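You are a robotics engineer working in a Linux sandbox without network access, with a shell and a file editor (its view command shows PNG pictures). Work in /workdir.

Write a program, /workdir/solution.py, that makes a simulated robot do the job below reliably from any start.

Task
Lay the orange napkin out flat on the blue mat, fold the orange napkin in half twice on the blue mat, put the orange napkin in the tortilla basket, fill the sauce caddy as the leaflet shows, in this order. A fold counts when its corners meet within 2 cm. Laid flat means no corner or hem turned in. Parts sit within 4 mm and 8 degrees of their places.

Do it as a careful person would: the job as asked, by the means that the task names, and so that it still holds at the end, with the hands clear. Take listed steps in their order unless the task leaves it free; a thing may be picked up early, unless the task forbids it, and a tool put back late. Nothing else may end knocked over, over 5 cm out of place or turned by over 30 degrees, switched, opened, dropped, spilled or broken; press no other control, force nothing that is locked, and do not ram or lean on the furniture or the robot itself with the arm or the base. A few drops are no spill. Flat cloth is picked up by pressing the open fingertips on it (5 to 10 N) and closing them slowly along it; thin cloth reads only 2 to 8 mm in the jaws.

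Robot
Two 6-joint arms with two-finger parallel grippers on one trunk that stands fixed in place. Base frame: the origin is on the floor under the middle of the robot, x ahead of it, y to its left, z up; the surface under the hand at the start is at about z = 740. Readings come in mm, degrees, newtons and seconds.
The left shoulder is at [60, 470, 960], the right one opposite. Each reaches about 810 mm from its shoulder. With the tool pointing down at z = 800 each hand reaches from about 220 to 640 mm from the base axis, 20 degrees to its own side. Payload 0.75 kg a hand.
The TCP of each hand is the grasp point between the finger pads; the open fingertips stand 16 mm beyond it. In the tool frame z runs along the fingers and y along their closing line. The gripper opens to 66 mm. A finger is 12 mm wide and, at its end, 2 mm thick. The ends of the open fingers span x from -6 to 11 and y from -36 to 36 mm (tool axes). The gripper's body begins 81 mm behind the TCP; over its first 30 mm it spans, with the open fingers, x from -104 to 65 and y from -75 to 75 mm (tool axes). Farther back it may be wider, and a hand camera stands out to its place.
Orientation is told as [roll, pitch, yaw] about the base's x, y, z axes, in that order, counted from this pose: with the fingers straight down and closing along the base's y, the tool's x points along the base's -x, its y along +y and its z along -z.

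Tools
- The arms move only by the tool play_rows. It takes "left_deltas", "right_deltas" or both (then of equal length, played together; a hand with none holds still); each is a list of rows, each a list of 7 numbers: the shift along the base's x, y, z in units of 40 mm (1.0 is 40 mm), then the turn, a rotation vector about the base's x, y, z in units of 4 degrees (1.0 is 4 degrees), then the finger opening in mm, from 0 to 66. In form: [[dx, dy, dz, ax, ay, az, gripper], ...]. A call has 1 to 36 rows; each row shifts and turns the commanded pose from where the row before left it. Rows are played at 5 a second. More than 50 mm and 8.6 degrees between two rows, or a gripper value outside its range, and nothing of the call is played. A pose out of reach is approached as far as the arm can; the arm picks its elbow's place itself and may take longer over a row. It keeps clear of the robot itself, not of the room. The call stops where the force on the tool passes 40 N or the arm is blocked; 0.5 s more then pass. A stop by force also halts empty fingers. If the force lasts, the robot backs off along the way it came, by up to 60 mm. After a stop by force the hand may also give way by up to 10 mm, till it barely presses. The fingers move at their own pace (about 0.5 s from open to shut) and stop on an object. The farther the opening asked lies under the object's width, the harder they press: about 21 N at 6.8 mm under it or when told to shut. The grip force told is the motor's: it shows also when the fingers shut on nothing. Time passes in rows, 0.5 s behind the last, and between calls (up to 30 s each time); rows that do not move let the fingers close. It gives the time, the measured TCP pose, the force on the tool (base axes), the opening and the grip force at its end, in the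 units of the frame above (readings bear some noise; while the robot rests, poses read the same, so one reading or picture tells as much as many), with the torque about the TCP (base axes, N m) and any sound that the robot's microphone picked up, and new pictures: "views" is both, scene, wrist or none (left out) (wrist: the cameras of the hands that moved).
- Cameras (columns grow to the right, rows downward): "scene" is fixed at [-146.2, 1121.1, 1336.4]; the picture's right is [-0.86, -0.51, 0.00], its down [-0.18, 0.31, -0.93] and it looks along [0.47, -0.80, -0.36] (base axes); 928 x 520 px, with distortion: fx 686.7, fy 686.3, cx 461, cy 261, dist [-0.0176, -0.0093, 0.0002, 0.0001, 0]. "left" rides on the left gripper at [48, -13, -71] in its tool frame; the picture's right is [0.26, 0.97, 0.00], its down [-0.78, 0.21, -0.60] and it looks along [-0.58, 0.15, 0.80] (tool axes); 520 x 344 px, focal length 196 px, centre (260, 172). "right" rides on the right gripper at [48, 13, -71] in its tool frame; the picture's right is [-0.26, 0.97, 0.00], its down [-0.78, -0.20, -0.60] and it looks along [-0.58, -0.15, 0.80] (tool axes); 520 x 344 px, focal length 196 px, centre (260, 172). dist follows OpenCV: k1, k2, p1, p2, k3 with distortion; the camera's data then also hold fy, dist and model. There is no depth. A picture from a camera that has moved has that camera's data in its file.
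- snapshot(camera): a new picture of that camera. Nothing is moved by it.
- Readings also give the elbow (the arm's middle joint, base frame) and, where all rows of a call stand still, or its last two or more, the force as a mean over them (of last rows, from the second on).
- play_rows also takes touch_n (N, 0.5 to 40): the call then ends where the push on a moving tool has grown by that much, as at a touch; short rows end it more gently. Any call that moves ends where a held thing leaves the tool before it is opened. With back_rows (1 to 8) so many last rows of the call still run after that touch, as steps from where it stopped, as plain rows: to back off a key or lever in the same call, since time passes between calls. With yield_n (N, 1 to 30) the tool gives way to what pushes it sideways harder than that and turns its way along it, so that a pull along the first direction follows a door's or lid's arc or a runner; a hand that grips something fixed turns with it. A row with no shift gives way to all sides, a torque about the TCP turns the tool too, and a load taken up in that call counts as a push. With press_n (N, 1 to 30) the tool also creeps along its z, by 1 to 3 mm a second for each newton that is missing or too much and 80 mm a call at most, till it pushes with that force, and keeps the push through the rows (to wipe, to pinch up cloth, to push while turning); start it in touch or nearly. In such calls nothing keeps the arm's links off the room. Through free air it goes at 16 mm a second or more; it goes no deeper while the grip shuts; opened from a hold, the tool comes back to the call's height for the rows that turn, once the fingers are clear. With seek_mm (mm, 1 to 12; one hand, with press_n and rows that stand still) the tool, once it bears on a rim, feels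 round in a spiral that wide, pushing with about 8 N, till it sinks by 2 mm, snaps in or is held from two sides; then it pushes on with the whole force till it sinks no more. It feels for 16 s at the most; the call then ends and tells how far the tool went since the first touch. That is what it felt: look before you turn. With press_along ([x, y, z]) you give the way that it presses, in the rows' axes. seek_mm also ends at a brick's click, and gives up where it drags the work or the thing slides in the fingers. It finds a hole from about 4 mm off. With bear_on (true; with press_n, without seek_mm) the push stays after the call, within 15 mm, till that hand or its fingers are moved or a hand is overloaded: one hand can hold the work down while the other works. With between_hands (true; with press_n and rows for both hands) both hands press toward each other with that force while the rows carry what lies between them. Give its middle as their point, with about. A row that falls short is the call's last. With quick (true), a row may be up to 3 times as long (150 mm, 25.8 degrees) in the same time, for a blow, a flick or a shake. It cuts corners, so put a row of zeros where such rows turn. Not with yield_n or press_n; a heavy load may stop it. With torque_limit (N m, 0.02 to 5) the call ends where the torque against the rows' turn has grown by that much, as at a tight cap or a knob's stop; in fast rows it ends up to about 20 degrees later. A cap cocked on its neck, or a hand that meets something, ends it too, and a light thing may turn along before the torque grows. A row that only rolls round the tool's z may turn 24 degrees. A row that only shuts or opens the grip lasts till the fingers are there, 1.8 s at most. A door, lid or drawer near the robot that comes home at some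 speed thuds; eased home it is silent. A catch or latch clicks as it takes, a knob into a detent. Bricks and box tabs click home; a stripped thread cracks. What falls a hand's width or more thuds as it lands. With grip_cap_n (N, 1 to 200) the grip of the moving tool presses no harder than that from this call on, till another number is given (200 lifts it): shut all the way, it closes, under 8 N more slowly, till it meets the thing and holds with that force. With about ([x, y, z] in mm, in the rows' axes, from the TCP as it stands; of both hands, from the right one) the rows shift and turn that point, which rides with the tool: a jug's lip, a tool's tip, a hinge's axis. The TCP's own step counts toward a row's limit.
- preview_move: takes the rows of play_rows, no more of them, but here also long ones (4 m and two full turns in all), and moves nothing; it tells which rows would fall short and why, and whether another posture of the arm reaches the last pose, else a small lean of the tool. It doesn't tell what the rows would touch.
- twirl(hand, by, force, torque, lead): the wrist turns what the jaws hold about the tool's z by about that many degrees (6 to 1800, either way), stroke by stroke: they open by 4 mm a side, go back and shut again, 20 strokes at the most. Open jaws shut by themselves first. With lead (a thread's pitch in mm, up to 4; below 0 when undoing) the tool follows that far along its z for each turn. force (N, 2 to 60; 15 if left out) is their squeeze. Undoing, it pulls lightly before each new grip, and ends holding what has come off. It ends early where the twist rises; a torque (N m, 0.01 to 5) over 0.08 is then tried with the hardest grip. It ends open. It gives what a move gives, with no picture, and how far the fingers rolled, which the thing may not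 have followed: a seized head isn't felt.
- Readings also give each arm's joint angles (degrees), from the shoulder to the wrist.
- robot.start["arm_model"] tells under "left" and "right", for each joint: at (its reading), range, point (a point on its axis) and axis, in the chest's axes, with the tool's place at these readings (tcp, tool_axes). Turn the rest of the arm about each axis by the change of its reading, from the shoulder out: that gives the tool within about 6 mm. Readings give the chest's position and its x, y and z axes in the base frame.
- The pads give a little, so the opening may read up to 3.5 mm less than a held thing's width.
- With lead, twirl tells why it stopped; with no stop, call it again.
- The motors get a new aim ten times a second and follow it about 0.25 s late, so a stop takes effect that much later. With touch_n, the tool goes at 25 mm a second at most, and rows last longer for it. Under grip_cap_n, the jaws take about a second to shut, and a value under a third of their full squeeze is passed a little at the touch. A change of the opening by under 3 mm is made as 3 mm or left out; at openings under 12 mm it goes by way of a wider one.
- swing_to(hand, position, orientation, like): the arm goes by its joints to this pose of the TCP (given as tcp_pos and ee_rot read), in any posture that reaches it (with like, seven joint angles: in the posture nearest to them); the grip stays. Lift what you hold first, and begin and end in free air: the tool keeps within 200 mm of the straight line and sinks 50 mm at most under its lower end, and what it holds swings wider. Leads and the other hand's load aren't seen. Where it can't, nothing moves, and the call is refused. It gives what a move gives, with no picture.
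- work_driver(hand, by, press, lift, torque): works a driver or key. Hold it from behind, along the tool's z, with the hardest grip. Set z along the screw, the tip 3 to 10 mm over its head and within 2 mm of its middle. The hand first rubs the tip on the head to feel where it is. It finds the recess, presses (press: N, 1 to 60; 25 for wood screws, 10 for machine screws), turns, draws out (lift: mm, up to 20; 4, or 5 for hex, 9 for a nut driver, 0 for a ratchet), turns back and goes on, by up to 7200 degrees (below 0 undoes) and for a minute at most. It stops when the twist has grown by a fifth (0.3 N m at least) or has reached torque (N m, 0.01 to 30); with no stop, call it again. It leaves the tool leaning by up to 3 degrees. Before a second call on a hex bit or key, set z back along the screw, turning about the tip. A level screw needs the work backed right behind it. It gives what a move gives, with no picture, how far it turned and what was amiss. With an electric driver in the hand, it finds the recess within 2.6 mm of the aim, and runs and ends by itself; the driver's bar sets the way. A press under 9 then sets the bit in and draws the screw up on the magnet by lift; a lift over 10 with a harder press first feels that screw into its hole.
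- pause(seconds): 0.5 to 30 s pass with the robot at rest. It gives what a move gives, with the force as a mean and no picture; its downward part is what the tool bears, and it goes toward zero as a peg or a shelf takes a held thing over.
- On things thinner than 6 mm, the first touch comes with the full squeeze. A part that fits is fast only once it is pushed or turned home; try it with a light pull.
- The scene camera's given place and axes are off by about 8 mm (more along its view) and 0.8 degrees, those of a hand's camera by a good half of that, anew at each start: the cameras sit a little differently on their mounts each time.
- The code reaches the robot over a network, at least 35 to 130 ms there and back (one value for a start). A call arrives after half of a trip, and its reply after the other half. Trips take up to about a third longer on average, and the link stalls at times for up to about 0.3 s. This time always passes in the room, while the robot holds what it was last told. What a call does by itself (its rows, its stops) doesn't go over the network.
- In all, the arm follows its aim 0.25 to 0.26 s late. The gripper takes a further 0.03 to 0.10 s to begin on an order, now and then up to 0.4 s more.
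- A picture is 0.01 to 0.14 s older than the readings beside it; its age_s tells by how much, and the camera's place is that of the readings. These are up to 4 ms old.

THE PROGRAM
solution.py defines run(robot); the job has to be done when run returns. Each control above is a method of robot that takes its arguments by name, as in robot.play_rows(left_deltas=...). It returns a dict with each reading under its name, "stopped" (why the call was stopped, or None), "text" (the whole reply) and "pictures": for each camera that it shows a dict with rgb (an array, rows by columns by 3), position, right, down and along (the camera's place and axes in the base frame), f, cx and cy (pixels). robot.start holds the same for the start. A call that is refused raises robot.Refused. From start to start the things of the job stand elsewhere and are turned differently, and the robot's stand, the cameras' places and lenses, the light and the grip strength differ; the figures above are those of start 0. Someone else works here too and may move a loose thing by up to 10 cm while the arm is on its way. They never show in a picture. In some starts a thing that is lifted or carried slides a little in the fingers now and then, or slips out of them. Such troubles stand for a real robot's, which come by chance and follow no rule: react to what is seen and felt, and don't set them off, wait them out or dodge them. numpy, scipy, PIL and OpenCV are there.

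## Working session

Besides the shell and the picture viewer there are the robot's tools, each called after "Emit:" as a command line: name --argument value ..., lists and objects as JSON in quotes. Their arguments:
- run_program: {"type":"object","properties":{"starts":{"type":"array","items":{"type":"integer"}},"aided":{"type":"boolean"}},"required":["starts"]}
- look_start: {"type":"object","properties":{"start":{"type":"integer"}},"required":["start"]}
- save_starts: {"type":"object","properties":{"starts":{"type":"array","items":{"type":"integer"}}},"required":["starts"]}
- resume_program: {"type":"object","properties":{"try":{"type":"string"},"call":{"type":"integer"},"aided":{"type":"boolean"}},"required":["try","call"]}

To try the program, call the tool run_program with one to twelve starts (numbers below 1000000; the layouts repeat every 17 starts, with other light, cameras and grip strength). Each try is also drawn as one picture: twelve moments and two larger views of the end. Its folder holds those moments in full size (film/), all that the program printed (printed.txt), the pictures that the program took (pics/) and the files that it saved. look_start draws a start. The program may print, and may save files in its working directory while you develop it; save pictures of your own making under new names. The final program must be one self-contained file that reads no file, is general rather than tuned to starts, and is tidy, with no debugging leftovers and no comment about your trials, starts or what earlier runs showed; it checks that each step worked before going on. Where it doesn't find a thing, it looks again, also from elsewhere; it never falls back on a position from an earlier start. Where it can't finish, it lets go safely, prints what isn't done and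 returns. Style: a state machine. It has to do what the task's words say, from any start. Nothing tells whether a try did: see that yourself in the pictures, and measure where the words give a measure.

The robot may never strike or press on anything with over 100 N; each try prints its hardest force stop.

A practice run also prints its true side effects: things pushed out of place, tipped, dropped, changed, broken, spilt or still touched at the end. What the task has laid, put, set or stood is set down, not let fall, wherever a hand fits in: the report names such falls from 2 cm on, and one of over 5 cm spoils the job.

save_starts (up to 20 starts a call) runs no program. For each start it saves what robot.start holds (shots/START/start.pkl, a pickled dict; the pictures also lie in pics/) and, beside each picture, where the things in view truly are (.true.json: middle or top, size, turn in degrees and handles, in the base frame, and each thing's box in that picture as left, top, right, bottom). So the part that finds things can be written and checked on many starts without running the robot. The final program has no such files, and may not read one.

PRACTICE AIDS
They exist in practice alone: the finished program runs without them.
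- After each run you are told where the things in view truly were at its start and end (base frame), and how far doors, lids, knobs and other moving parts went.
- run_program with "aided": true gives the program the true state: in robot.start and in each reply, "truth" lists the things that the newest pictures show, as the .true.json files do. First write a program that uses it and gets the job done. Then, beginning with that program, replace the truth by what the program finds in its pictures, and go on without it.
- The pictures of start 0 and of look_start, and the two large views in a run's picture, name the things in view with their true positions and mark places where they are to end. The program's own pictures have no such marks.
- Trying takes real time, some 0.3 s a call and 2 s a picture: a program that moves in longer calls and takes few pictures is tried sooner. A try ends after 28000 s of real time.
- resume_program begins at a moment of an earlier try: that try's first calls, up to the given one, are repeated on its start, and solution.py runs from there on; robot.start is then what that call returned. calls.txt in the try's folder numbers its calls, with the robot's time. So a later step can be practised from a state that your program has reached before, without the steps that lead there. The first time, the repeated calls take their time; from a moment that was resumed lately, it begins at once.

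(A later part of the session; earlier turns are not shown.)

```bash
cd /workdir; cat src/i_caddy.py; cat src/z_dev.py
```

```text
# ---------------------------------------------------------------- filling the caddy

CLEARANCE = 32.0                       # of a carried thing over what it passes
WINDOW = (225, -625), (740, -150)      # the part of the table where the caddy and its things may stand
# Right-hand poses (x, y, z, heading, tilt) that show the right part of the table.
OVERVIEW = [(520, -400, 1040, 0, 10), (440, -440, 1060, 0, -12), (290, -440, 1060, 0, -15),
            (430, -560, 1050, 90, -15), (380, -300, 1050, 0, -12)]


def posts_of(colour, place, foot):
    if colour == "metal":
        return [[*place, 18, foot + 68]]
    return [[*place, 18, foot + 82], [*place, 11, foot + 122]]


class Hold:
    """A bottle or shaker in the fingers; it is upright when they lean by `tilt`."""

    def __init__(self, name, arm, heading, tilt, frame, foot, view):
        self.name, self.arm, self.heading, self.tilt = name, arm, heading, tilt
        self.profile, self.origin = profile_of(CRUETS[name]), (foot[:2], heading)
        axes, tip = arm.pose()
        self.offset = axes.T @ (foot - tip) * [1, 0, 1]    # of the foot from the fingertips, tool frame
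        self.frame = axes.T @ frame
        self.skin = skin(self.profile, bearing(frame.T @ (view.position - foot))) @ self.frame.T + self.offset
        self.markings = markings(view, tip + self.skin @ axes.T)

    def foot(self):
        axes, tip = self.arm.pose()
        return tip + axes @ self.offset

    def goal(self, foot, heading):
        """The fingertips' place and axes at which the thing stands upright on that point."""
        axes = tool(heading, self.tilt)
        return foot - axes @ self.offset, axes

    def mind_slide(self, view):
        """Tell by its markings whether the thing has slid down in the fingers, and allow for that."""
        axes, tip = self.arm.pose()
        slides = np.arange(0, 36.0)[:, None] * -self.frame[:, 2]
        scores = np.array([self.markings @ markings(view, tip + (self.skin + slide) @ axes.T) for slide in slides])
        note('slide', d=int(scores.argmax()), best=float(scores.max() * 100), zero=float(scores[0] * 100))  # dev
        slid = scores.max() > scores[:3].max() + 0.1
        if slid:
            self.offset, self.skin = self.offset + slides[scores.argmax()], self.skin + slides[scores.argmax()]
        return slid

    def sight_foot(self, view):
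        """Correct where the foot is taken to be, by its outline in this picture."""
        axes, foot = self.arm.pose()[0], self.foot()

        def frames(places):
            return np.array([axes @ self.frame] * len(places)), np.c_[places, np.full(len(places), foot[2])]

        place = fit_outline([view], self.profile, frames, foot[:2], [3, 3], below=25 if self.tilt > 0 else 200)[0]
        note('foot', d=axes.T @ at(place - foot[:2], 0))  # dev
        self.offset = self.offset + 0.6 * axes.T @ at(place - foot[:2], 0)


class Filler:
    """The right hand sets the bottles and shakers into the caddy, one by one."""

    def __init__(self, hands):
        self.hands, self.rig, self.room = hands, hands.rig, hands.room
        self.arm = self.rig.arms["right"]
        self.caddy = None
        self.waiting = list(CRUETS)
        self.places = {}     # on the table; the shakers' names are only guessed until `told_apart`
        self.told_apart = False
        self.held = None     # a Hold

    def empty_holes(self):
        return list(range(len(CRUETS) - len(self.waiting), len(CRUETS)))

    def next_hole(self):
        return placed(self.caddy, HOLES[self.empty_holes()[0]])

    def overview(self, shift):
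        return [self.rig.look({"right": [self.hands.raised("right", 905),
                                         pose(np.add(tip, shift), tool(heading, tilt), OPEN)]})[0]
                for *tip, heading, tilt in OVERVIEW]

    def vacant(self, places):
        """Which of these places are in reach, and clear of the leaflet and of the things found so far."""
        clear = [norm(places - other) > 30 for other in self.places.values()]
        return np.all(clear + [norm(places - self.arm.shoulder[:2]) < 650,
                               self.room.to_leaflet(places, TABLE_Z) > 45], 0)

    def take_stock(self, shift):
        """Look over the right part of the table; true if the caddy and all waiting things are found."""
        views = self.overview(shift)
        leaflet = None if self.room.leaflet_seen else find_leaflet(views, self.room.mat)
        if leaflet:
            self.room.leaflet, self.room.leaflet_seen = leaflet, True
        found = self.locate_caddy(views)
        if found and stands_in(views, CRUETS[self.waiting[0]], self.next_hole()):
            self.waiting.pop(0)
        self.places, self.told_apart = {}, False
        self.post_all()
        self.room.blank_out(views, ["caddy", *CRUETS])
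        for colour in dict.fromkeys(CRUETS[name] for name in self.waiting):
            names = [name for name in self.waiting if CRUETS[name] == colour]
            least = 0.21 if colour == "metal" else 0.16
            self.places.update(zip(names, find_standing(views, colour, len(names), *WINDOW, self.vacant, least)))
        self.post_all()
        note('stock', caddy=self.caddy, places={k[:3]: v.round().tolist() for k, v in self.places.items()}, leaflet=self.room.leaflet[0], merits=str(MERITS[-4:]))  # dev
        return found and len(self.places) == len(self.waiting)

    def locate_caddy(self, views):
        """Find the caddy by its holes or, once these are mostly filled, by the bottles in it."""
        empty, guesses = self.empty_holes(), [] if self.caddy is None else [self.caddy]
        if len(empty) > 3:
            guesses.append(find_caddy(views, empty))
        else:
            red, yellow = (find_standing(views, colour, 1, *WINDOW) for colour in ("red", "yellow"))
            if red and yellow:
                angle = bearing(yellow[0] - red[0])
                guesses.append(np.r_[red[0] - turn2(angle) @ HOLES[0], angle])
        fits = [fit_caddy(views, guess, empty) for guess in guesses if guess is not None]
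        caddy, points = max(fits, key=lambda fit: fit[1], default=(None, 0))
        if points > 25 * len(empty):
            self.caddy = caddy
        return points > 25 * len(empty)

    def post_all(self):
        """Tell the room where everything stands."""
        for number, (name, colour) in enumerate(CRUETS.items()):
            self.room.posts.pop(name, None)
            if name in self.places:
                self.room.posts[name] = posts_of(colour, self.places[name], TABLE_Z)
            elif name not in self.waiting:
                self.room.posts[name] = posts_of(colour, placed(self.caddy, HOLES[number]), SEAT_Z)
        if self.caddy is not None:
            self.room.posts["caddy"] = ([[x, y, 6, z + 5] for x, y, z in placed(self.caddy, BOARD)]
                                        + [[x, y, 42, PLATE_Z] for x, y in placed(self.caddy, HOLES)])

    def tell_shakers_apart(self):
        """Look at each waiting shaker from the side and name it; false if one is not there."""
        names, looks = list(self.places), []
        for name in names:
            place = self.places[name]
            heading = min(self.arm.outward(place) + np.arange(-120, 121, 15), key=lambda way: self.room.grip_cost(
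                "right", at(place - 80 * along(way), 906), way, 24, OPEN, None))
            view, = self.rig.look({"right": [self.hands.raised("right", 900),
                                             pose(at(place - 75 * along(heading), 895), tool(heading, 24), OPEN)]})
            found = find_standing([view], "metal", 1, place - 26, place + 26)
            if not found:
                return False
            looks.append((found[0], shaker_looks(view, found[0])[-len(names):]))
            note('shaker', at=found[0], looks=np.round(shaker_looks(view, found[0]) * 100))  # dev
        order = max(itertools.permutations(looks), key=lambda way: np.trace([look for _, look in way]))
        self.places, self.told_apart = dict(zip(names, (place for place, _ in order))), True
        self.post_all()
        return True

    def plan(self, name):
        """The fingers' tilt, and the hand's headings at the thing and at its hole."""
        options = []
        for tilt in (8, 14, 20, 26, 32, 0, -8, -16):
            cost, taking = self.room.astride("right", at(self.places[name], TABLE_Z + GRIP_HEIGHT), tilt, 58, name)
            more, giving = self.room.astride("right", at(self.next_hole(), SEAT_Z + GRIP_HEIGHT), tilt, 44, name)
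            options.append((cost + more + (tilt / 20) ** 2 + 3 * (tilt < 8), tilt, taking, giving))
        note('plan', k=name, best=np.array(min(options)))  # dev
        if np.isinf(min(options)[0]):
            raise Trouble(f"the hand has no room to set the {name}")
        return min(options)[1:]

    def pick(self, name, tilt, heading):
        """Look at the thing from close by and grip it; true if it is held."""
        rig, axes, colour, place = self.rig, tool(heading, tilt), CRUETS[name], self.places[name]
        profile, offset = profile_of(colour), GRIP_HEIGHT * UP + 12 * axes[:, 2]
        over = at(place + offset[:2], TABLE_Z + profile[-1, 1] + 28)
        view, = rig.look({"right": [self.hands.raised("right", 905), pose(at(over, 905), axes, 58), pose(over)]})
        found = find_standing([view], colour, 1, place - 30, place + 30)
        note('pre', k=name, d=found[0] - place if found else None)  # dev
        if not found or norm(found[0] - place) > 20:
            return False
        tip = at(found[0], TABLE_Z) + offset
        rig.move({"right": [pose(at(tip, over[2] - 6), axes, pace=12), pose(tip + 8 * UP, pace=20)]})
        if rig.move({"right": [pose(tip, axes, pace=5), pose(), pose(grip=0), pose()]}) and self.gripping():
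            view = rig.view("right")
            place = fit_outline([view], profile, standing, rig.tip("right")[:2] - offset[:2], [6, 6])[0]
            self.held = Hold(name, self.arm, heading, tilt, np.eye(3), at(place, TABLE_Z), view)
            note('gripped', w=self.arm.width, offset=self.held.offset)  # dev
            return True
        self.let_go(58)
        return False

    def gripping(self):
        return 30 < self.arm.width < 40

    def bring(self, path, heading, rest=0):
        """Take the held thing's foot through (point, pace) waypoints; true if it is still held."""
        way = [pose(*self.held.goal(foot, heading), pace=pace) for foot, pace in path]
        return self.rig.move({"right": way}, rest) and self.gripping()

    def carry_over(self, place, heading, least=PLATE_Z):
        """Lift the held thing over all that is in the way and take it to that place."""
        start = self.held.foot()
        height = max(self.room.highest(start[:2], place, self.held.name), least) + CLEARANCE
        lift = [(start + 14 * UP, 10), (at(start, height), 30)] if start[2] < height - 14 else [(at(start, height), 20)]
        way = [pose(*self.held.goal(foot, self.held.heading), pace=pace) for foot, pace in lift]
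        way += [pose(*self.held.goal(at(spot, height), heading), pace=35) for spot in (0.3 * start[:2] + 0.7 * place, place)]
        self.held.heading = heading
        return self.rig.move({"right": way}, rest=2) and self.gripping()

    def let_go(self, opening):
        tip = self.rig.tip("right")
        self.rig.move({"right": [pose(grip=opening), pose(), pose(tip + 12 * UP, pace=6),
                                 pose(at(tip, max(tip[2] + 12, 905)), pace=25)]}, rest=1)
        self.held = None

    def sight_hole(self, view):
        """Correct the caddy's place by this picture; false if its holes are not seen there."""
        empty = self.empty_holes()
        caddy, points = fit_caddy([view], self.caddy, empty)
        note('sight', d=caddy - self.caddy, n=points)  # dev
        if points >= 8 * min(len(empty), 3):
            self.caddy = caddy
        return points >= 8 * min(len(empty), 3)

    def find_hole(self, heading):
        """Carry the held thing over its hole; if that hides the hole, look at it from the side."""
        for aside in (0, 75, -75):
            if aside:
                sideways = across(along(heading))
                aside *= np.sign(sideways @ (self.arm.shoulder[:2] - self.next_hole()))
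                spot = self.next_hole() + aside * sideways - 2 * (self.held.tilt - 8) * along(heading)
            else:
                spot = self.next_hole()
            if self.room.to_leaflet(spot, TABLE_Z) < 50 and aside:
                continue
            if not self.carry_over(spot, heading, PLATE_Z + 40):
                return False
            view = self.rig.view("right")
            self.held.mind_slide(view)
            if self.sight_hole(view):
                return not aside or self.carry_over(self.next_hole(), heading)
        return False

    def sink(self, depth):
        """Lower the held thing in small steps until it bears on something or is that low."""
        lags, foot = [], self.held.foot
        while foot()[2] > depth and sum(lags[-2:]) < 3.2 and len(lags) < 20:
            before = foot()[2]
            self.rig.play({"right": [[0, 0, -0.05, 0, 0, 0, 0]] * 2})
            lags.append(4 - (before - foot()[2]))
        note('sunk', z=float(foot()[2]), lags=np.array(lags))  # dev
        return max(sum(lags[-2:]), 0)

    def insert(self, heading):
        """Feel the held thing into its hole, trying the likeliest spots first; true if it went in."""
        rig, held, steps = self.rig, self.held, np.arange(-6, 6.1, 0.5)
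        aims = np.array(list(itertools.product(steps, steps)))
        chances = np.exp(-norm(aims) ** 2 / 8)
        for attempt in range(10):
            if attempt % 4 == 0:
                if not self.bring([(at(self.next_hole(), PLATE_Z + 14), 20)], heading, rest=2):
                    return False
                view = rig.view("right")
                held.mind_slide(view)
                held.sight_foot(view)
                self.sight_hole(view)
            above = at(self.next_hole() + aims[chances.argmax()], PLATE_Z + 5)
            if not self.bring([(above, 4)], heading):
                return False
            rig.settle({"right": held.goal(above, heading)}, within=1.3)
            tried = held.foot()[:2] - self.next_hole()
            note('peck', tried=tried)  # dev
            strain = self.sink(SEAT_Z - 10)
            if held.foot()[2] < SEAT_Z + 9:
                return self.gripping()
            chances *= 1 - 0.95 * np.exp(-norm(aims - tried) ** 2 / 4)
            rig.play({"right": [[0, 0, (strain + 9) / 120, 0, 0, 0, 0]] * 3})
        return False

    def set_down(self, place, heading):
        """Stand the held thing on the table."""
        if self.gripping() and self.carry_over(place, heading, TABLE_Z + 30):
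            self.held.mind_slide(self.rig.view("right"))
            self.bring([(at(place, TABLE_Z + 14), 20)], heading)
        if self.gripping():
            self.sink(TABLE_Z - 12)
        self.let_go(58)

    def put_back(self):
        if self.held:
            self.set_down(*self.held.origin)

    def set_next(self):
        """Set the next thing into its hole; false if that failed and the table needs a new look."""
        name = self.waiting[0]
        if CRUETS[name] == "metal" and not (self.told_apart or self.tell_shakers_apart()):
            return False
        tilt, taking, giving = self.plan(name)
        if not self.pick(name, tilt, taking):
            return False
        del self.places[name]
        if dev_drop(self):  # dev
            return False  # dev
        if not (self.find_hole(giving) and self.insert(giving)):
            self.put_back()
            return False
        self.let_go(44)
        seated = stands_in([self.rig.view("right")], CRUETS[name], self.next_hole())
        note('seated', k=name, ok=seated)  # dev
        if seated:
            self.waiting.remove(name)
            self.post_all()
        return seated

    def all_stand(self, shifts):
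        """A last look at the caddy: true if every thing stands in its hole."""
        heading, unseen = self.arm.outward(self.caddy), list(zip(CRUETS.values(), placed(self.caddy, HOLES)))
        for shift in shifts:
            tip = at(self.caddy[:2] - 60 * along(heading), 1010) + shift
            views = self.rig.look({"right": [self.hands.raised("right", 905), pose(tip, tool(heading, -5), OPEN)]})
            unseen = [(colour, hole) for colour, hole in unseen if not stands_in(views, colour, hole)]
            note('allstand', unseen=len(unseen))  # dev
            if not unseen:
                break
        return not unseen

    # ------------------------------------------------------------ things that have fallen over

    def stand_up(self, shift):
        """Look for a waiting thing that lies on its side and stand it up; true if one was found."""
        views = self.overview(shift)
        self.post_all()
        self.room.blank_out(views, ["caddy", *CRUETS])
        for name in [name for name in self.waiting if name not in self.places]:
            place = find_lying(views, CRUETS[name], self.room.mat, *WINDOW, self.vacant)
            if place is not None:
                if self.pick_lying(name, place):
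                    spot, heading = self.free_spot(place[:2])
                    self.held.heading, self.held.origin = heading, (spot, heading)
                    self.bring([(at(spot, 900), 25)], heading)
                    self.put_back()
                return True
        return False

    def pick_lying(self, name, place):
        """Grip the thing from over its top end, so that a quarter turn stands it up; lifts it."""
        rig, waist = self.rig, at(place, TABLE_Z + RADIUS + 4)
        cost, turned, tilt = min(
            (self.room.grip_cost("right", waist, place[2] + turned, tilt, OPEN, name) + more, turned, tilt)
            for turned, tilt, more in ((0, -30, 0), (0, -22, 1), (0, -37, 1), (180, 37, 5), (180, 44, 6)))
        note('fallen', k=name, place=place, cost=cost, turned=turned, tilt=tilt)  # dev
        if np.isinf(cost):
            raise Trouble(f"the {name} lies where the hand cannot take it")
        axes = tool(place[2] + turned, tilt)
        over = waist - 75 * axes[:, 2]
        view, = rig.look({"right": [self.hands.raised("right", 905), pose(at(over, 905), axes, OPEN), pose(over, pace=25)]})
        place = fit_outline([view], profile_of(CRUETS[name]), lying, place, [9, 9, 12])[0]
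        axes, ((upright,), (foot,)) = tool(place[2] + turned, tilt), lying(place[None])
        tip = at(place, waist[2]) + 14 * axes[:, 2]
        rig.move({"right": [pose(at(tip, over[2] - 15), axes, pace=15), pose(tip + 10 * UP, pace=15)]})
        if rig.move({"right": [pose(tip, axes, pace=5), pose(), pose(grip=0), pose()]}) and self.gripping():
            self.held = Hold(name, self.arm, place[2] + turned, tilt - 90 * np.sign(tilt), upright, foot, rig.view("right"))
            if rig.move({"right": [pose(tip + 20 * UP, pace=10), pose(at(tip, 940), pace=30)]}) and self.gripping():
                return True
        self.let_go(OPEN)
        return False

    def free_spot(self, near):
        """A place with room round it, and the heading, at which to stand the held thing up."""
        places = plane((330, -580), (560, -290), 0)[::15, ::15, :2].reshape(-1, 2)
        posts = self.room.posts_but(self.held.name)
        room = (norm(places[:, None] - posts[:, :2]) - posts[:, 2]).min(1)
        options = []
        for place in places[np.argsort(norm(places - near) / 20 - np.minimum(room, 75))[:20]]:
            cost, heading = self.room.astride("right", at(place, TABLE_Z + WAIST), self.held.tilt, 58, self.held.name)
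            options.append((cost + len(options) / 8, *place, heading))
        note('spot', best=np.array(min(options)))  # dev
        return np.array(min(options)[1:3]), min(options)[3]


# ======== development harness ========
import pickle, os, time, sys, re, traceback, io, zlib, glob
class Rec:
    def __init__(s, robot):
        globals()['REC']=s; s._r=robot; s.start=robot.start; s.Refused=robot.Refused; s.truth={}; s.n=0; s.f=open('log.pkl','wb'); s.txt=open('dev.txt','w',buffering=1); s.t=0
        s.num=int(re.search(r'start(\d+)',os.getcwd()).group(1)); s.keep('start',{},robot.start)
    def keep(s,name,k,r):
        for t in r.get('truth',[]) or []: s.truth[t['name']+('T' if 'top' in t else '')]=t
        q=dict(r); q['pictures']={c:dict(p,rgb=cv2.imencode('.jpg',p['rgb'][...,::-1],[cv2.IMWRITE_JPEG_QUALITY,98,cv2.IMWRITE_JPEG_SAMPLING_FACTOR,cv2.IMWRITE_JPEG_SAMPLING_FACTOR_444])[1].tobytes()) for c,p in (r.get('pictures') or {}).items()}
        s.put(name,k,q)
    def put(s,name,k,q): pickle.dump((s.n,name,k,q),s.f); s.f.flush()
    def say(s,*a): print(*a,file=s.txt)
    def mark(s,name,/,**k): s.put('mark',dict(k,name=name),{}); s.say('==',name,' '.join('%s=%s'%(a,str(np.round(b,1).tolist() if isinstance(b,(np.ndarray,float)) else b).replace(' ','')) for a,b in k.items() if not a.startswith('_')),s.state() if name in('look','inbasket','heap','over') else '')
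    def state(s):
        n=s.truth.get('orange napkin')
        if not n: return ''
        c=np.array(n['own_corners']); D=norm(c[:,None,:2]-c[None,:,:2])
        return 'C%s P%s D%.0f o%s'%(str(c.astype(int).tolist()).replace(' ',''),str(np.sort(D[np.triu_indices(4,1)]).round().astype(int).tolist()).replace(' ',''),norm(c[:,None]-c).max(),n['lies_open'])
    def corners(s): return np.array(s.truth['orange napkin']['own_corners'])
    def __getattr__(s,name):
        def f(**k):
            t=time.time(); r=getattr(s._r,name)(**k); s.n+=1; s.keep(name,k,r); s.t=r.get('t') or s.t
            n=[x for x in r.get('truth',[]) or [] if 'napkin' in x['name']]
            s.say(s.n,name[:5],'w%.0f'%(time.time()-t),'t',r.get('t'),{a:b for a,b in k.items() if 'deltas' not in a and a!='views'} or '',r.get('stopped') or '',*re.findall(r'(\w+) hand out of reach.*?\((.*?;.*?)\)',r.get('text','')),
                  *['%s %s %s F%s w%s'%(h[0],np.round(r[h+'_tcp_pos']).astype(int),np.round(r[h+'_ee_rot']).astype(int),np.round(r[h+'_force']).astype(int),r[h+'_gripper_width']) for h in HANDS if h+'_deltas' in k and h+'_tcp_pos' in r],
                  'C %s %s'%(str(np.array(n[0]['own_corners'],int).tolist()).replace(' ',''),n[0]['lies_open']) if n else '', r.get('sound') or '')
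            return r
        return f
def note(name,**k): REC.mark(name,**k)
class _P(pickle.Pickler):
    def persistent_id(s,o):
        if o is globals().get('REC'): return 'robot'
        if isinstance(o,type) and o.__name__ in ('Job','Rig','Arm','Room','Hands','Spreader','Folder','Filler','Sheet','View','Grab','EdgeGrab','LineGrab'): return 'cls:'+o.__name__
class _U(pickle.Unpickler):
    def persistent_load(s,p): return globals().get('REC') if p=='robot' else globals()[p[4:]]
def thaw(b): return _U(io.BytesIO(zlib.decompress(b))).load()
def redirect(job,name): return name
def enter(job,state):
    globals()['JOB']=job
    name=redirect(job,state.__name__); job.st=name
    keep=job.rig.reply; job.rig.reply={k:v for k,v in keep.items() if k!='pictures'}
    nap=job.napkin
    if name not in('fold_once','fold_twice','put_away'): job.napkin=None
    b=io.BytesIO(); _P(b).dump(job); job.napkin=nap
    note('state',to=name,n=REC.n,t=REC.t,_job=zlib.compress(b.getvalue(),1))
    return getattr(job,name)
_move=Rig.move
def _watched(rig,ways,*a,**k):
    job=globals().get('JOB')
    if not job or not job.hands: return _move(rig,ways,*a,**k)
    room=job.hands.room; W=in_step(ways); P={s:x.pose() for s,x in rig.arms.items()}; gr=999; ga=rig.closest(ways)
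    but=job.filler.waiting[0] if job.st=='fill' and job.filler.waiting else None
    for n in range(max(map(len,W.values()))):
        Q=dict(P)
        for s,w in W.items(): Q[s]=(P[s][0] if w[n][1] is None else w[n][1],P[s][1] if w[n][0] is None else np.array(w[n][0],float)); Q[s]=(rig.arms[s].leaned(Q[s][1],Q[s][0]),Q[s][1])
        for u in np.linspace(0,1,7)[1:]:
            for s in W: gr=min(gr,room.gap(rig.arms[s].balls(turn(turn_of(Q[s][0]@P[s][0].T)*u)@P[s][0],P[s][1]+(Q[s][1]-P[s][1])*u,40),but))
        P=Q
    if ga<15 or gr<3: REC.say('   !! gap arms %.0f room %.0f'%(ga,gr))
    r=_move(rig,ways,*a,**k)
    e={s[0]:np.round(rig.tip(s)-P[s][1],1).tolist() for s in W if norm(rig.tip(s)-P[s][1])>5}
    if e: REC.say('   miss',e)
    return r
Rig.move=_watched
def resume(robot,src,call):
    "the job of an earlier try as it was at that call"
    L=[]; f=open(glob.glob(f'/workdir/runs/{src}')[0]+'/log.pkl','rb')
    while True:
        try: L.append(pickle.load(f))
        except Exception: break
    k=[k for n,name,k,r in L if name=='mark' and k['name']=='state' and n==call][-1]
    st=dict(L[0][3]); st.update({a:v for a,v in robot.start.items() if a!='arm_model'}); robot.start=st
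    robot=Rec(robot); job=thaw(k['_job'])
    robot.mark('cal',mat=job.hands.room.mat,_arms={h:a.errors for h,a in job.rig.arms.items()})
    robot.run=int(re.search(r'/(\d+)_start',os.getcwd()).group(1))
    return job,getattr(job,k['to'])
def dev_drop(f):
    if f.held.name not in OPT.get('drop',[]): return False
    OPT['drop'].remove(f.held.name); rig=f.rig; p=f.held.foot(); d=OPT.get('dropdir',0)
    f.bring([(p+14*UP,10),(at(p,885),30)],f.held.heading)
    c=plane((330,-560),(480,-280),0)[::10,::10,:2].reshape(-1,2); P=f.room.posts_but(f.held.name); q=c[(norm(c[:,None]-P[:,:2])-P[:,2]).min(1).argmax()]
    ax=turn(50*at(along(d),0))@tool(f.arm.outward(q),0)
    rig.move({'right':[pose(at(q,930),tool(f.arm.outward(q),0),pace=30),pose(at(q,880),ax,pace=20),pose(),pose(grip=66),pose()]})
    f.let_go(58); note('dropped'); return True
OPT=dict(dip=0,shift=0,inset=6.5,dab=True); RNG=np.random.default_rng(0)
def pinched(rig,grabs,empty,attempt,w0,t0):
    for s in empty:
        g=grabs[s]; R=t0[s][0]; y=R[:,1]*np.sign(R[:2,1]@g.inward)
        REC.mark('pinch',s=s[0],k='SE'[1-g.still] if isinstance(g,EdgeGrab) else 'N',n=attempt,op=round(g.opening),roll=round(norm(g.roll)),F=PRESS,w=(OPT['first'][s][0],w0[s],rig.arms[s].width),rl=float(np.degrees(np.arcsin(y[2]))),
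                 _st=JOB.st,_first=OPT['first'][s],_pose=t0[s],_point=g.point,_inward=g.inward,_ok=rig.arms[s].width>0.4)
```

```bash
cd /workdir; cat src/h_things.py src/d_room.py
```

```text
# ---------------------------------------------------------------- finding the caddy

PLATE_Z = 768.0      # top of the caddy's plate
SEAT_Z = 746.0       # floor of its holes
HOLE_RADIUS = 19.3
# Holes in the leaflet's order: the back row from left to right, then the front row.
HOLES = np.array([[u, v] for v in (27.5, -34.5) for u in (-66.0, 0.0, 66.0)])
BOARD = np.array([[u, 60.0, 795 - max(abs(u) - 45, 0) / 5] for u in np.linspace(-90, 90, 13)])


def plane(low, high, z):
    """A level grid of points, indexed by y and x."""
    xs, ys = (np.arange(a, b, CELL) for a, b in zip(low, high))
    return np.stack(np.meshgrid(xs, ys, [z]), -1)[:, :, 0]


def colours(image, pixels):
    return np.stack([sample(image[..., c], pixels) for c in range(3)], -1)


def ring(inner, outer):
    """A kernel that averages over a ring."""
    steps = CELL * np.arange(-int(outer / CELL), int(outer / CELL) + 1)
    radius = np.hypot(*np.meshgrid(steps, steps))
    kernel = ((radius >= inner) & (radius <= outer)).astype(np.float32)
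    return kernel / kernel.sum()


def is_wood(image):
    red, green, blue = np.moveaxis(image, -1, 0)
    return (red > 1.12 * green) & (green > 0.95 * blue) & (red < 2.6 * green)


def placed(frame, points):
    """Points given in a frame (x, y, turn), in the base frame; heights stay."""
    points = np.array(points, float)
    points[..., :2] = frame[:2] + points[..., :2] @ turn2(frame[2]).T
    return points


def find_caddy(views, empty):
    """The caddy's x, y and turn, found by its empty holes and its back board, or None."""
    grid = plane((250, -720), (820, -180), PLATE_Z)
    holes = np.zeros(grid.shape[:2], np.float32)
    for view in views:
        pixels = view.project(grid)
        top = colours(balanced(view), pixels)
        light = np.log(top[..., 0] + 5)
        wood = cv2.filter2D((is_wood(top) & view.sees(pixels)).astype(np.float32), -1, ring(22, 28))
        depth = cv2.filter2D(light, -1, ring(22, 28)) - cv2.filter2D(light, -1, ring(0, 17))
        holes = np.maximum(holes, np.clip(depth, 0, 0.8) * np.clip(2.5 * wood - 1.2, 0, 1))
    found = []
    for angle in np.arange(0, 360, 2.0):
        score = sum(np.roll(holes, -np.round(turn2(angle) @ hole / CELL).astype(int), (1, 0))
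                    for hole in HOLES[empty])
        best = np.unravel_index(score.argmax(), score.shape)
        found.append((score[best] / len(empty), np.r_[grid[best][:2], angle]))
    best = max(score for score, _ in found)
    if best < 0.15:
        return None

    def board_seen(caddy):
        shares = [is_wood(colours(balanced(view), pixels))[view.sees(pixels)]
                  for view in views for pixels in [view.project(placed(caddy, BOARD))]]
        return np.concatenate(shares + [[0.5]]).mean()

    return max((entry for entry in found if entry[0] > 0.85 * best),
               key=lambda entry: entry[0] / best + board_seen(entry[1]))[1]


def rim_points(view, centre, reach):
    """Points seen on the rim of a hole near this centre, with their outward directions."""
    outward = along(np.arange(0, 360, 7.5)).T
    steps = np.arange(-reach - 2, reach + 2.1, 0.25)
    lines = centre + (HOLE_RADIUS + steps)[:, None] * outward[:, None]
    pixels = view.project(np.dstack([lines, np.full(lines.shape[:2], PLATE_Z)]))
    colour = gaussian_filter1d(colours(balanced(view), pixels), 2, axis=1)
    rise = colour[:, 6:, 0] - colour[:, :-6, 0]
    peak = rise[:, 5:-5].argmax(1) + 8
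    rays = np.arange(len(outward))
    inside, outside = colour[rays, peak - 8], colour[rays, peak + 8]
    good = (view.sees(pixels[rays, peak - 8]) & view.sees(pixels[rays, peak + 8]) & is_wood(outside)
            & (inside.max(1) < 0.8 * outside[:, 0]))
    return lines[rays, peak][good]


def fit_caddy(views, caddy, empty):
    """The caddy's place made exact on the rims of its empty holes, and how many points agree."""
    for reach in (7, 3):
        rims = [(number, point) for number in empty for view in views
                for point in rim_points(view, placed(caddy, HOLES[number]), reach)]
        if len(rims) < 10:
            return caddy, 0
        numbers, points = map(np.array, zip(*rims))
        fit = least_squares(
            lambda frame: np.r_[norm(points - placed(frame, HOLES[numbers])) - HOLE_RADIUS,
                                0.05 * (frame - caddy) * [1, 1, 10]],
            caddy, loss="cauchy", f_scale=0.6)
        caddy = fit.x
    return caddy, int((np.abs(fit.fun[:-3]) < 1).sum())


# ---------------------------------------------------------------- finding bottles and shakers

# Profiles as (radius, height) from the foot up.
BOTTLE = np.array([[17, 0], [18, 1.5], [18, 70], [8.9, 92], [8.9, 107], [10.4, 108], [10.4, 122]])
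SHAKER = np.array([[17, 0], [18, 1.5], [17.8, 62.5], [14.2, 65], [8, 67.5]])
RADIUS = 18.0
GRIP_HEIGHT = 58.0    # where a standing thing is gripped
WAIST = 42.0          # where a lying one is
# In the leaflet's order, each with the colour of its top.
CRUETS = {"red bottle": "red", "green bottle": "green", "yellow bottle": "yellow",
          "salt shaker": "metal", "pepper shaker": "metal", "chili shaker": "metal"}


MERITS = []  # dev
def profile_of(colour):
    return SHAKER if colour == "metal" else BOTTLE


def relative_colours(view):
    """The picture's colours, with the table's green as 1."""
    image = cv2.GaussianBlur(balanced(view), (0, 0), 0.6) + 1
    table = is_table(image) & (view.free > 0)
    return image / (np.median(image[table, 1]) if table.sum() > 500 else 150.0)


def painted(view, colour):
    """Which pixels have that colour."""
    red, green, blue = np.moveaxis(relative_colours(view), -1, 0)
    grey = np.minimum(red, blue) / np.maximum(np.maximum(red, blue), green)
    return {"red": (red > 1.7 * green) & (red > 1.7 * blue),
            "green": (blue < 0.58 * green) & (red < 0.84 * green),
            "yellow": (blue < 0.62 * green) & (red > 0.88 * green) & (red < 1.5 * green),
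            "metal": ((grey > 0.86) | (view.rgb.min(2) > 235)) & (green > 0.6)}[colour].astype(np.float32)


def likeness(views, colour, places, floor=TABLE_Z):
    """How much each place looks like a bottle of that colour, or like a metal top standing free."""
    circles = ((13, 65), (29, 60)) if colour == "metal" else ((7, 122), (14, 76))
    sums = np.zeros((2, 2) + places.shape[:-1])
    for view in views:
        paint = painted(view, colour)
        for part, (radius, height) in enumerate(circles):
            for angle in range(0, 360, 40):
                flat = places + radius * along(angle)
                pixels = view.project(np.dstack([flat, np.full(flat.shape[:2], floor + height)]))
                seen = view.sees(pixels)
                sums[part] += seen * sample(paint, pixels), seen
    top, below = sums[:, 0] / (sums[:, 1] + 1)
    return gaussian_filter(top * (1 - below if colour == "metal" else below), 0.8)


def shaker_looks(view, place):
    """How much a shaker, seen at a slant, is like the salt, the pepper and the chili."""
    toward = bearing(view.position[:2] - place)
    points = [at(place + 18 * along(toward + angle), TABLE_Z + height)
              for angle in range(-45, 46, 15) for height in range(24, 50, 4)]
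    red, green, blue = np.median(colours(relative_colours(view), view.project(points)), 0)
    return np.array([min(red, 1.2) - 0.65, 0.65 - max(red, blue), np.log(blue / red) - 0.35])


def edge_score(view, profile, frames, below=np.inf):
    """How well the picture's edges follow a thing's outline, for each (axes, foot) near the first."""
    heights = np.unique(np.r_[profile[:, 1], np.arange(0, profile[-1, 1], 4)])
    radii = np.interp(heights, profile[:, 1], profile[:, 0])
    circle = along(np.arange(0, 360, 7.5)).T
    surface = np.dstack([radii[:, None, None] * circle, np.repeat(heights[:, None], len(circle), 1)])
    axes, feet = frames
    rings = view.project(feet[0] + surface @ axes[0].T)
    shape = np.zeros(2 * np.array(view.rgb.shape[:2]), np.uint8)
    for lower, upper in zip(rings, rings[1:]):
        hull = cv2.convexHull(np.int32(np.clip(np.vstack([lower, upper]), -999, 1999) * 16))
        cv2.fillConvexPoly(shape, hull, 1, shift=3)
    contours = cv2.findContours(shape, cv2.RETR_EXTERNAL, cv2.CHAIN_APPROX_NONE)[0]
    if not contours:
        return np.zeros(len(feet))
    outline = gaussian_filter1d(max(contours, key=len)[:, 0] / 2, 2, axis=0, mode="wrap")
    normals = across((np.roll(outline, -3, 0) - np.roll(outline, 3, 0)).T).T
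    keep = np.flatnonzero(view.sees(outline) & view.shows(outline, 4))
    keep = keep[::len(keep) // 200 + 1]
    if len(keep) < 15:
        return np.zeros(len(feet))
    outline, normals = outline[keep], normals[keep] / (norm(normals[keep])[:, None] + 1e-9)
    points = surface.reshape(-1, 3)[norm(rings.reshape(-1, 1, 2) - outline).argmin(0)]
    points, outline, normals = (part[points[:, 2] <= below] for part in (points, outline, normals))
    pixels = view.project(feet[:, None] + points @ axes.transpose(0, 2, 1))
    pixels += outline - pixels[0]
    image = smooth(view.rgb, 0.7)
    outer, inner = colours(image, pixels + normals), colours(image, pixels - normals)
    contrast = norm(outer - inner) / (norm(outer + inner) / 2 + 60)
    return (contrast / (contrast + 0.15)).sum(1) / max(len(points), 1)


def fit_outline(views, profile, frames_for, start, spans, below=np.inf):
    """Search ever more finely for the numbers whose frames fit the outline best; gives the score too."""
    best, spans = np.array(start, float), np.array(spans, float)
    steps = np.array(sorted(itertools.product(np.linspace(-1, 1, 11), repeat=len(best)), key=norm))
    for scale in (1, 0.4, 0.12):
        tries = best + scale * spans * steps
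        scores = [edge_score(view, profile, frames_for(tries), below) for view in views]
        scores = np.sum(scores, 0) / max(np.count_nonzero(np.max(scores, 1)), 1)
        best = tries[scores.argmax()]
    return best, scores.max()


def standing(places):
    return np.tile(np.eye(3), (len(places), 1, 1)), np.c_[places, np.full(len(places), TABLE_Z)]


def lying(places):
    """Frames of things on their sides; a place is the x and y of the waist, and the top's bearing."""
    axes = np.array([turn([0, 0, angle]) @ turn([0, 90, 0]) for angle in places[:, 2]])
    return axes, np.c_[places[:, :2], np.full(len(places), TABLE_Z + RADIUS)] - WAIST * axes[..., 2]


def find_standing(views, colour, count, low, high, vacant=lambda places: 1, least=0.1):
    """Places in the vacant part of that window where things with such a top stand."""
    places = plane(low, high, 0)[::2, ::2, :2]
    score, found = likeness(views, colour, places) * vacant(places), []
    while len(found) < count + 2 and score.max() > 0.2:
        place = places[np.unravel_index(score.argmax(), score.shape)]
        place, fit = fit_outline(views, profile_of(colour), standing, place, [7, 7])
        found.append((fit * score.max(), place))
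        score[norm(places - place) < 34] = 0
    if count == 3 or high[0] - low[0] > 100: MERITS.append([round(100 * m) for m, _ in found])  # dev
    return [place for merit, place in sorted(found, key=lambda entry: -entry[0])[:count] if merit > least]


def stands_in(views, colour, hole):
    return likeness(views, colour, plane(hole - 10, hole + 11, 0)[..., :2], SEAT_Z).max() > 0.3


def find_lying(views, colour, mat, low, high, vacant):
    """The place of a thing with such a top that lies on its side in that window, or None."""
    profile, grid = profile_of(colour), plane(np.subtract(low, 90), np.add(high, 90), TABLE_Z + 22)
    sums = np.zeros((3,) + grid.shape[:2], np.float32)
    for view in views:
        pixels = view.project(grid)
        paint, top = sample(painted(view, colour), pixels), colours(balanced(view), pixels)
        bare = np.where(mat_distance(grid[..., :2], mat) < 5, is_mat(top), False) | is_table(top)
        sums += view.sees(pixels) * np.array([paint, bare * (1 - paint), np.ones_like(paint)])
    paint, bare = sums[:2] / (sums[2] + 0.1)
    wanted = vacant(grid[..., :2]) * np.all((grid[..., :2] >= low) & (grid[..., :2] <= high), -1)
    steps, found = CELL * np.arange(-43, 44), []
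    for angle in range(0, 360, 10):
        height, side = np.moveaxis(np.dstack(np.meshgrid(steps, steps)) @ turn2(angle) + [WAIST, 0], -1, 0)
        beyond = np.abs(side) - np.interp(height, profile[:, 1], profile[:, 0], left=-99, right=-99)
        parts = ((paint, (beyond < 0) & (height > 0.8 * profile[-1, 1])), (1 - bare, beyond < -2),
                 *((bare, (np.abs(beyond - 9) < 5) & (way * side > 0)) for way in (-1, 1)))
        score = wanted * np.prod([cv2.filter2D(image, -1, np.float32(part / part.sum()))
                                  for image, part in parts], 0)
        best = np.unravel_index(score.argmax(), score.shape)
        found.append((score[best], *grid[best][:2], angle))
    note('lying', best=np.array(max(found)) * [100, 1, 1, 1])  # dev
    if max(found)[0] < 0.17:
        return None
    return fit_outline(views, profile, lying, max(found)[1:], [6, 6, 12])[0]


def skin(profile, toward):
    """Rows of points, from the foot up, on the side of an upright thing that faces that way."""
    heights = np.arange(6, profile[-1, 1], 1.5)
    radii, ways = np.interp(heights, profile[:, 1], profile[:, 0]), along(toward + np.arange(-45, 46, 7.5)).T
    return np.dstack([radii[:, None, None] * ways, np.repeat(heights[:, None], len(ways), 1)])


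def markings(view, points):
    """How the colour changes from row to row of these points, as one vector of length 1."""
    pixels = view.project(points)
    shade = np.log(colours(smooth(view.rgb, 0.7), pixels) + 15)
    return unit((np.tanh(4 * (shade[2:] - shade[:-2])) * view.shows(pixels[1:-1], 2)[..., None]).ravel())


# ---------------------------------------------------------------- finding the leaflet and the basket

BASKET_HALF, BASKET_FLOOR, BASKET_TOP = 110.0, 745.0, 775.0


def find_leaflet(views, mat):
    """The right end of the leaflet's foot and its direction, or None."""
    grid = plane((mat[0] + MAT_HALF[0] - 50, -580), (mat[0] + 440, 200), TABLE_Z)
    votes = np.zeros((2,) + grid.shape[:2])
    for view in views:
        pixels = view.project(grid)
        colour = colours(relative_colours(view), pixels)
        paper = (colour.min(-1) > 0.86 * colour.max(-1)) & (colour[..., 1] > 0.9)
        votes += view.sees(pixels) * np.array([paper | (colour.min(-1) > 1.2), is_table(100 * colour)])
    paper = cv2.morphologyEx(np.uint8((votes[0] > 0) & (votes[1] == 0)), cv2.MORPH_OPEN, np.ones((2, 2)))
    pieces = cv2.findContours(cv2.dilate(paper, np.ones((3, 3))), cv2.RETR_EXTERNAL, cv2.CHAIN_APPROX_NONE)[0]
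    pieces = [piece for piece in pieces if len(piece) > 180]
    if not pieces:
        return None
    points = grid[0, 0, :2] + CELL * np.vstack(pieces)[:, 0]
    lines = []
    for angle in np.arange(65, 116, 1.0):
        depths, sides = turn2(90 - angle) @ points.T
        lines.append((np.sum(depths < depths.min() + 7), angle, depths.min(), sides[depths < depths.min() + 30].min()))
    count, angle, *end = max(lines)
    return (turn2(angle - 90) @ end, along(angle)) if count > 50 else None


def find_basket(views):
    """The basket's x, y and turn, by the square of straw that it makes on the table; or None."""
    grid = plane((130, 90), (800, 620), BASKET_TOP)[::2, ::2]
    votes, seen = np.zeros((2,) + grid.shape[:2])
    for view in views:
        pixels = view.project(grid)
        colour = colours(balanced(view), pixels)
        red, green, blue = np.moveaxis(colour, -1, 0)
        straw = (green - blue > 0.45 * (red - blue)) & (green > 1.15 * blue) & (red > 1.05 * green)
        votes += view.sees(pixels) * (1.0 * straw - (is_table(colour) | is_mat(colour)))
        seen += view.sees(pixels)
    votes, found = np.float32(votes / np.maximum(seen, 1)), []
    steps = 2 * CELL * np.arange(-48, 49)
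    for angle in np.arange(-45, 45, 3.0):
        beyond = np.abs(np.dstack(np.meshgrid(steps, steps)) @ turn2(angle)).max(-1) - BASKET_HALF
        kernel = np.float32((beyond < 0) * (0.25 + (beyond > -20)) - (np.abs(beyond - 10) < 10))
        score = cv2.filter2D(votes, -1, kernel / np.abs(kernel).sum(), borderType=cv2.BORDER_CONSTANT)
        best = np.unravel_index(score.argmax(), score.shape)
        found.append((score[best], *grid[best][:2], angle))
    return np.array(max(found)[1:]) if max(found)[0] > 0.45 else None


def basket_posts(basket):
    """Rows of x, y, radius and top that cover the basket's rim."""
    steps = np.linspace(-1, 1, 15)
    rim = [(BASKET_HALF - 5) * np.array(point) for step in steps
           for point in ((step, 1), (step, -1), (1, step), (-1, step))]
    return [[x, y, 6, BASKET_TOP] for x, y in placed(basket, rim)]


# ---------------------------------------------------------------- keeping clear

LEAFLET_WIDTH, LEAFLET_TOP, LEAFLET_SLOPE = 440.0, 1010.0, 0.33
TRUNK = np.array([85.0, 960.0])    # its front and its top


class Room:
    """What stands round the mat, and hand poses that keep clear of it."""

    def __init__(self, arms, mat):
        self.arms, self.mat = arms, mat
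        self.leaflet = mat[:2] + [MAT_HALF[0] + 5, -LEAFLET_WIDTH / 2], along(90)
        self.leaflet_seen = False
        self.posts = {}    # for each thing, rows of x, y, radius and top that cover it

    def to_leaflet(self, points, height):
        """About how far these points are from the leaflet; below 0 behind it."""
        end, direction = self.leaflet
        beside, before = np.moveaxis((points - end) @ np.c_[direction, across(direction)], -1, 0)
        return functools.reduce(np.maximum, [0.95 * (before + LEAFLET_SLOPE * (height - TABLE_Z)),
                                             height - LEAFLET_TOP, -beside - 20, beside - LEAFLET_WIDTH])

    def posts_but(self, name):
        return np.vstack([rows for other, rows in self.posts.items() if other != name] + [np.zeros((1, 4))])

    def gap(self, balls, but=None):
        """The least distance from these balls to the things on the table, the leaflet and the trunk."""
        (centres, radii), posts = balls, self.posts_but(but)
        beside = np.maximum(norm(centres[:, None, :2] - posts[:, :2]) - posts[:, 2], 0)
        above = np.maximum(centres[:, 2:] - posts[:, 3], 0)
        trunk = (centres[:, [0, 2]] - TRUNK).max(1)
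        return (np.min([self.to_leaflet(centres[:, :2], centres[:, 2]), np.hypot(beside, above).min(1), trunk], 0)
                - radii).min()

    def blank_out(self, views, names):
        """Mark the leaflet and the named things as not seen in these views."""
        (end, direction), circle = self.leaflet, along(np.arange(0, 360, 30)).T
        lean = at(-LEAFLET_SLOPE * across(direction), 1) * (LEAFLET_TOP - TABLE_Z)
        solids = [[at(end + (first + width) * direction + 8 * across(direction), TABLE_Z) + rise * lean
                   for width in (0, 40) for rise in (0, 1)] for first in np.arange(-35, LEAFLET_WIDTH, 40)]
        solids += [[at(post[:2] + (post[2] + 5) * way, z) for way in circle for z in (TABLE_Z, post[3] + 5)]
                   for name in names for post in np.array(self.posts.get(name, []))]
        for view, solid in itertools.product(views, solids):
            if ((solid - view.position) @ view.axes[:, 2]).min() > 30:
                cv2.fillConvexPoly(view.free, cv2.convexHull(np.int32(view.project(solid))), 0)

    def highest(self, start, end, but=None):
        """The top of the tallest thing near the line between two places."""
        posts = self.posts_but(but)
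        near = norm(np.linspace(start, end, 30)[:, None] - posts[:, :2]).min(0) < posts[:, 2] + 70
        return posts[near, 3].max(initial=TABLE_Z)

    def grip_cost(self, side, point, heading, tilt, opening, name):
        """How awkward it is to have the fingers so on both sides of that point of a thing."""
        arm, axes = self.arms[side], tool(heading, tilt)
        tip, twist = point + 12 * axes[:, 2], wrap(heading - arm.outward(point))
        if max(arm.overreach(axes, tip), arm.overreach(axes, tip + 45 * UP)) > -4 or abs(twist) > 153:
            return np.inf
        balls = arm.balls(axes, tip, opening)
        gap, (wrist, *_, elbow) = self.gap(balls, but=name), balls[0][-8:]
        bend = np.degrees(np.arccos(unit(wrist - elbow) @ axes[:, 2]))
        cost = (max(20 - gap, 0) / 5) ** 2 + (twist / 80) ** 2
        cost += (max(210 - norm((wrist - arm.shoulder)[:2]), 0) / 15) ** 2
        return cost + (max(35 - bend, 0) / 10) ** 2 + (max(bend - 105, 0) / 5) ** 2 if gap > -3 else np.inf

    def astride(self, side, point, tilt, opening, name):
        """The best (cost, heading) for tilted fingers on both sides of an upright thing."""
        return min((self.grip_cost(side, point, heading, tilt, opening, name), heading)
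                   for heading in self.arms[side].outward(point) + np.arange(-152, 153, 8.0))

    def stances(self, side, tip, heading, opening, strict=25.0, cant=np.eye(3)):
        """Poses with level fingertips at that point, best first: (cost, heading, axes, balls)."""
        arm, found = self.arms[side], []
        outward = arm.outward(tip)
        turns = np.arange(-100, 101, 10.0)
        for own in heading + 180 * np.round((outward - heading) / 180) + turns:
            for tilt in np.arange(-24, 43, 6.0) if abs(own - outward) <= 100 else ():
                axes = cant @ tool(own, tilt)
                if arm.overreach(axes, tip) <= 0:
                    balls = arm.balls(axes, tip, opening)
                    gap = self.gap(balls)
                    if gap > 8:
                        cost = (wrap(own - heading, 180) / strict) ** 2 + (tilt / 30) ** 2
                        cost += ((own - outward) / 150) ** 2 + (max(25 - gap, 0) / 12) ** 2
                        found.append((cost, own, axes, balls))
        return sorted(found, key=lambda stance: stance[0])

    def together(self, choices):
        """The cheapest stances of one or two hands that leave room between them, or None."""
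        if len(choices) == 1:
            return next(({side: found[0]} for side, found in choices.items() if found), None)
        pairs = sorted(itertools.product(choices["left"][:60], choices["right"][:60]),
                       key=lambda pair: pair[0][0] + pair[1][0])
        return next((dict(zip(HANDS, pair)) for pair in pairs[:1500]
                     if apart(pair[0][3], pair[1][3]) > 25), None)

    def carrying(self, tips, headings):
        """Tool axes for shut hands at these points, near the given headings and well clear."""
        best = -np.inf, None
        for share, lean in itertools.product((1, 0.6, 0.3, 0), (0, 12, 24, 36, -12)):
            axes, balls = {}, []
            for side, tip in tips.items():
                arm = self.arms[side]
                outward = arm.outward(tip)
                heading = outward + share * np.clip(wrap(headings[side] - outward), -115, 115)
                axes[side] = arm.leaned(tip, tool(heading), lean)
                balls.append(arm.balls(axes[side], tip, 30))
            gap = min([self.gap(b) for b in balls] + [apart(*balls) - 15] * (len(balls) - 1)
                      if len(balls) > 1 else [self.gap(balls[0])])
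            if gap > 12:
                return axes
            best = max(best, (gap, axes), key=lambda entry: entry[0])
        return best[1]
```

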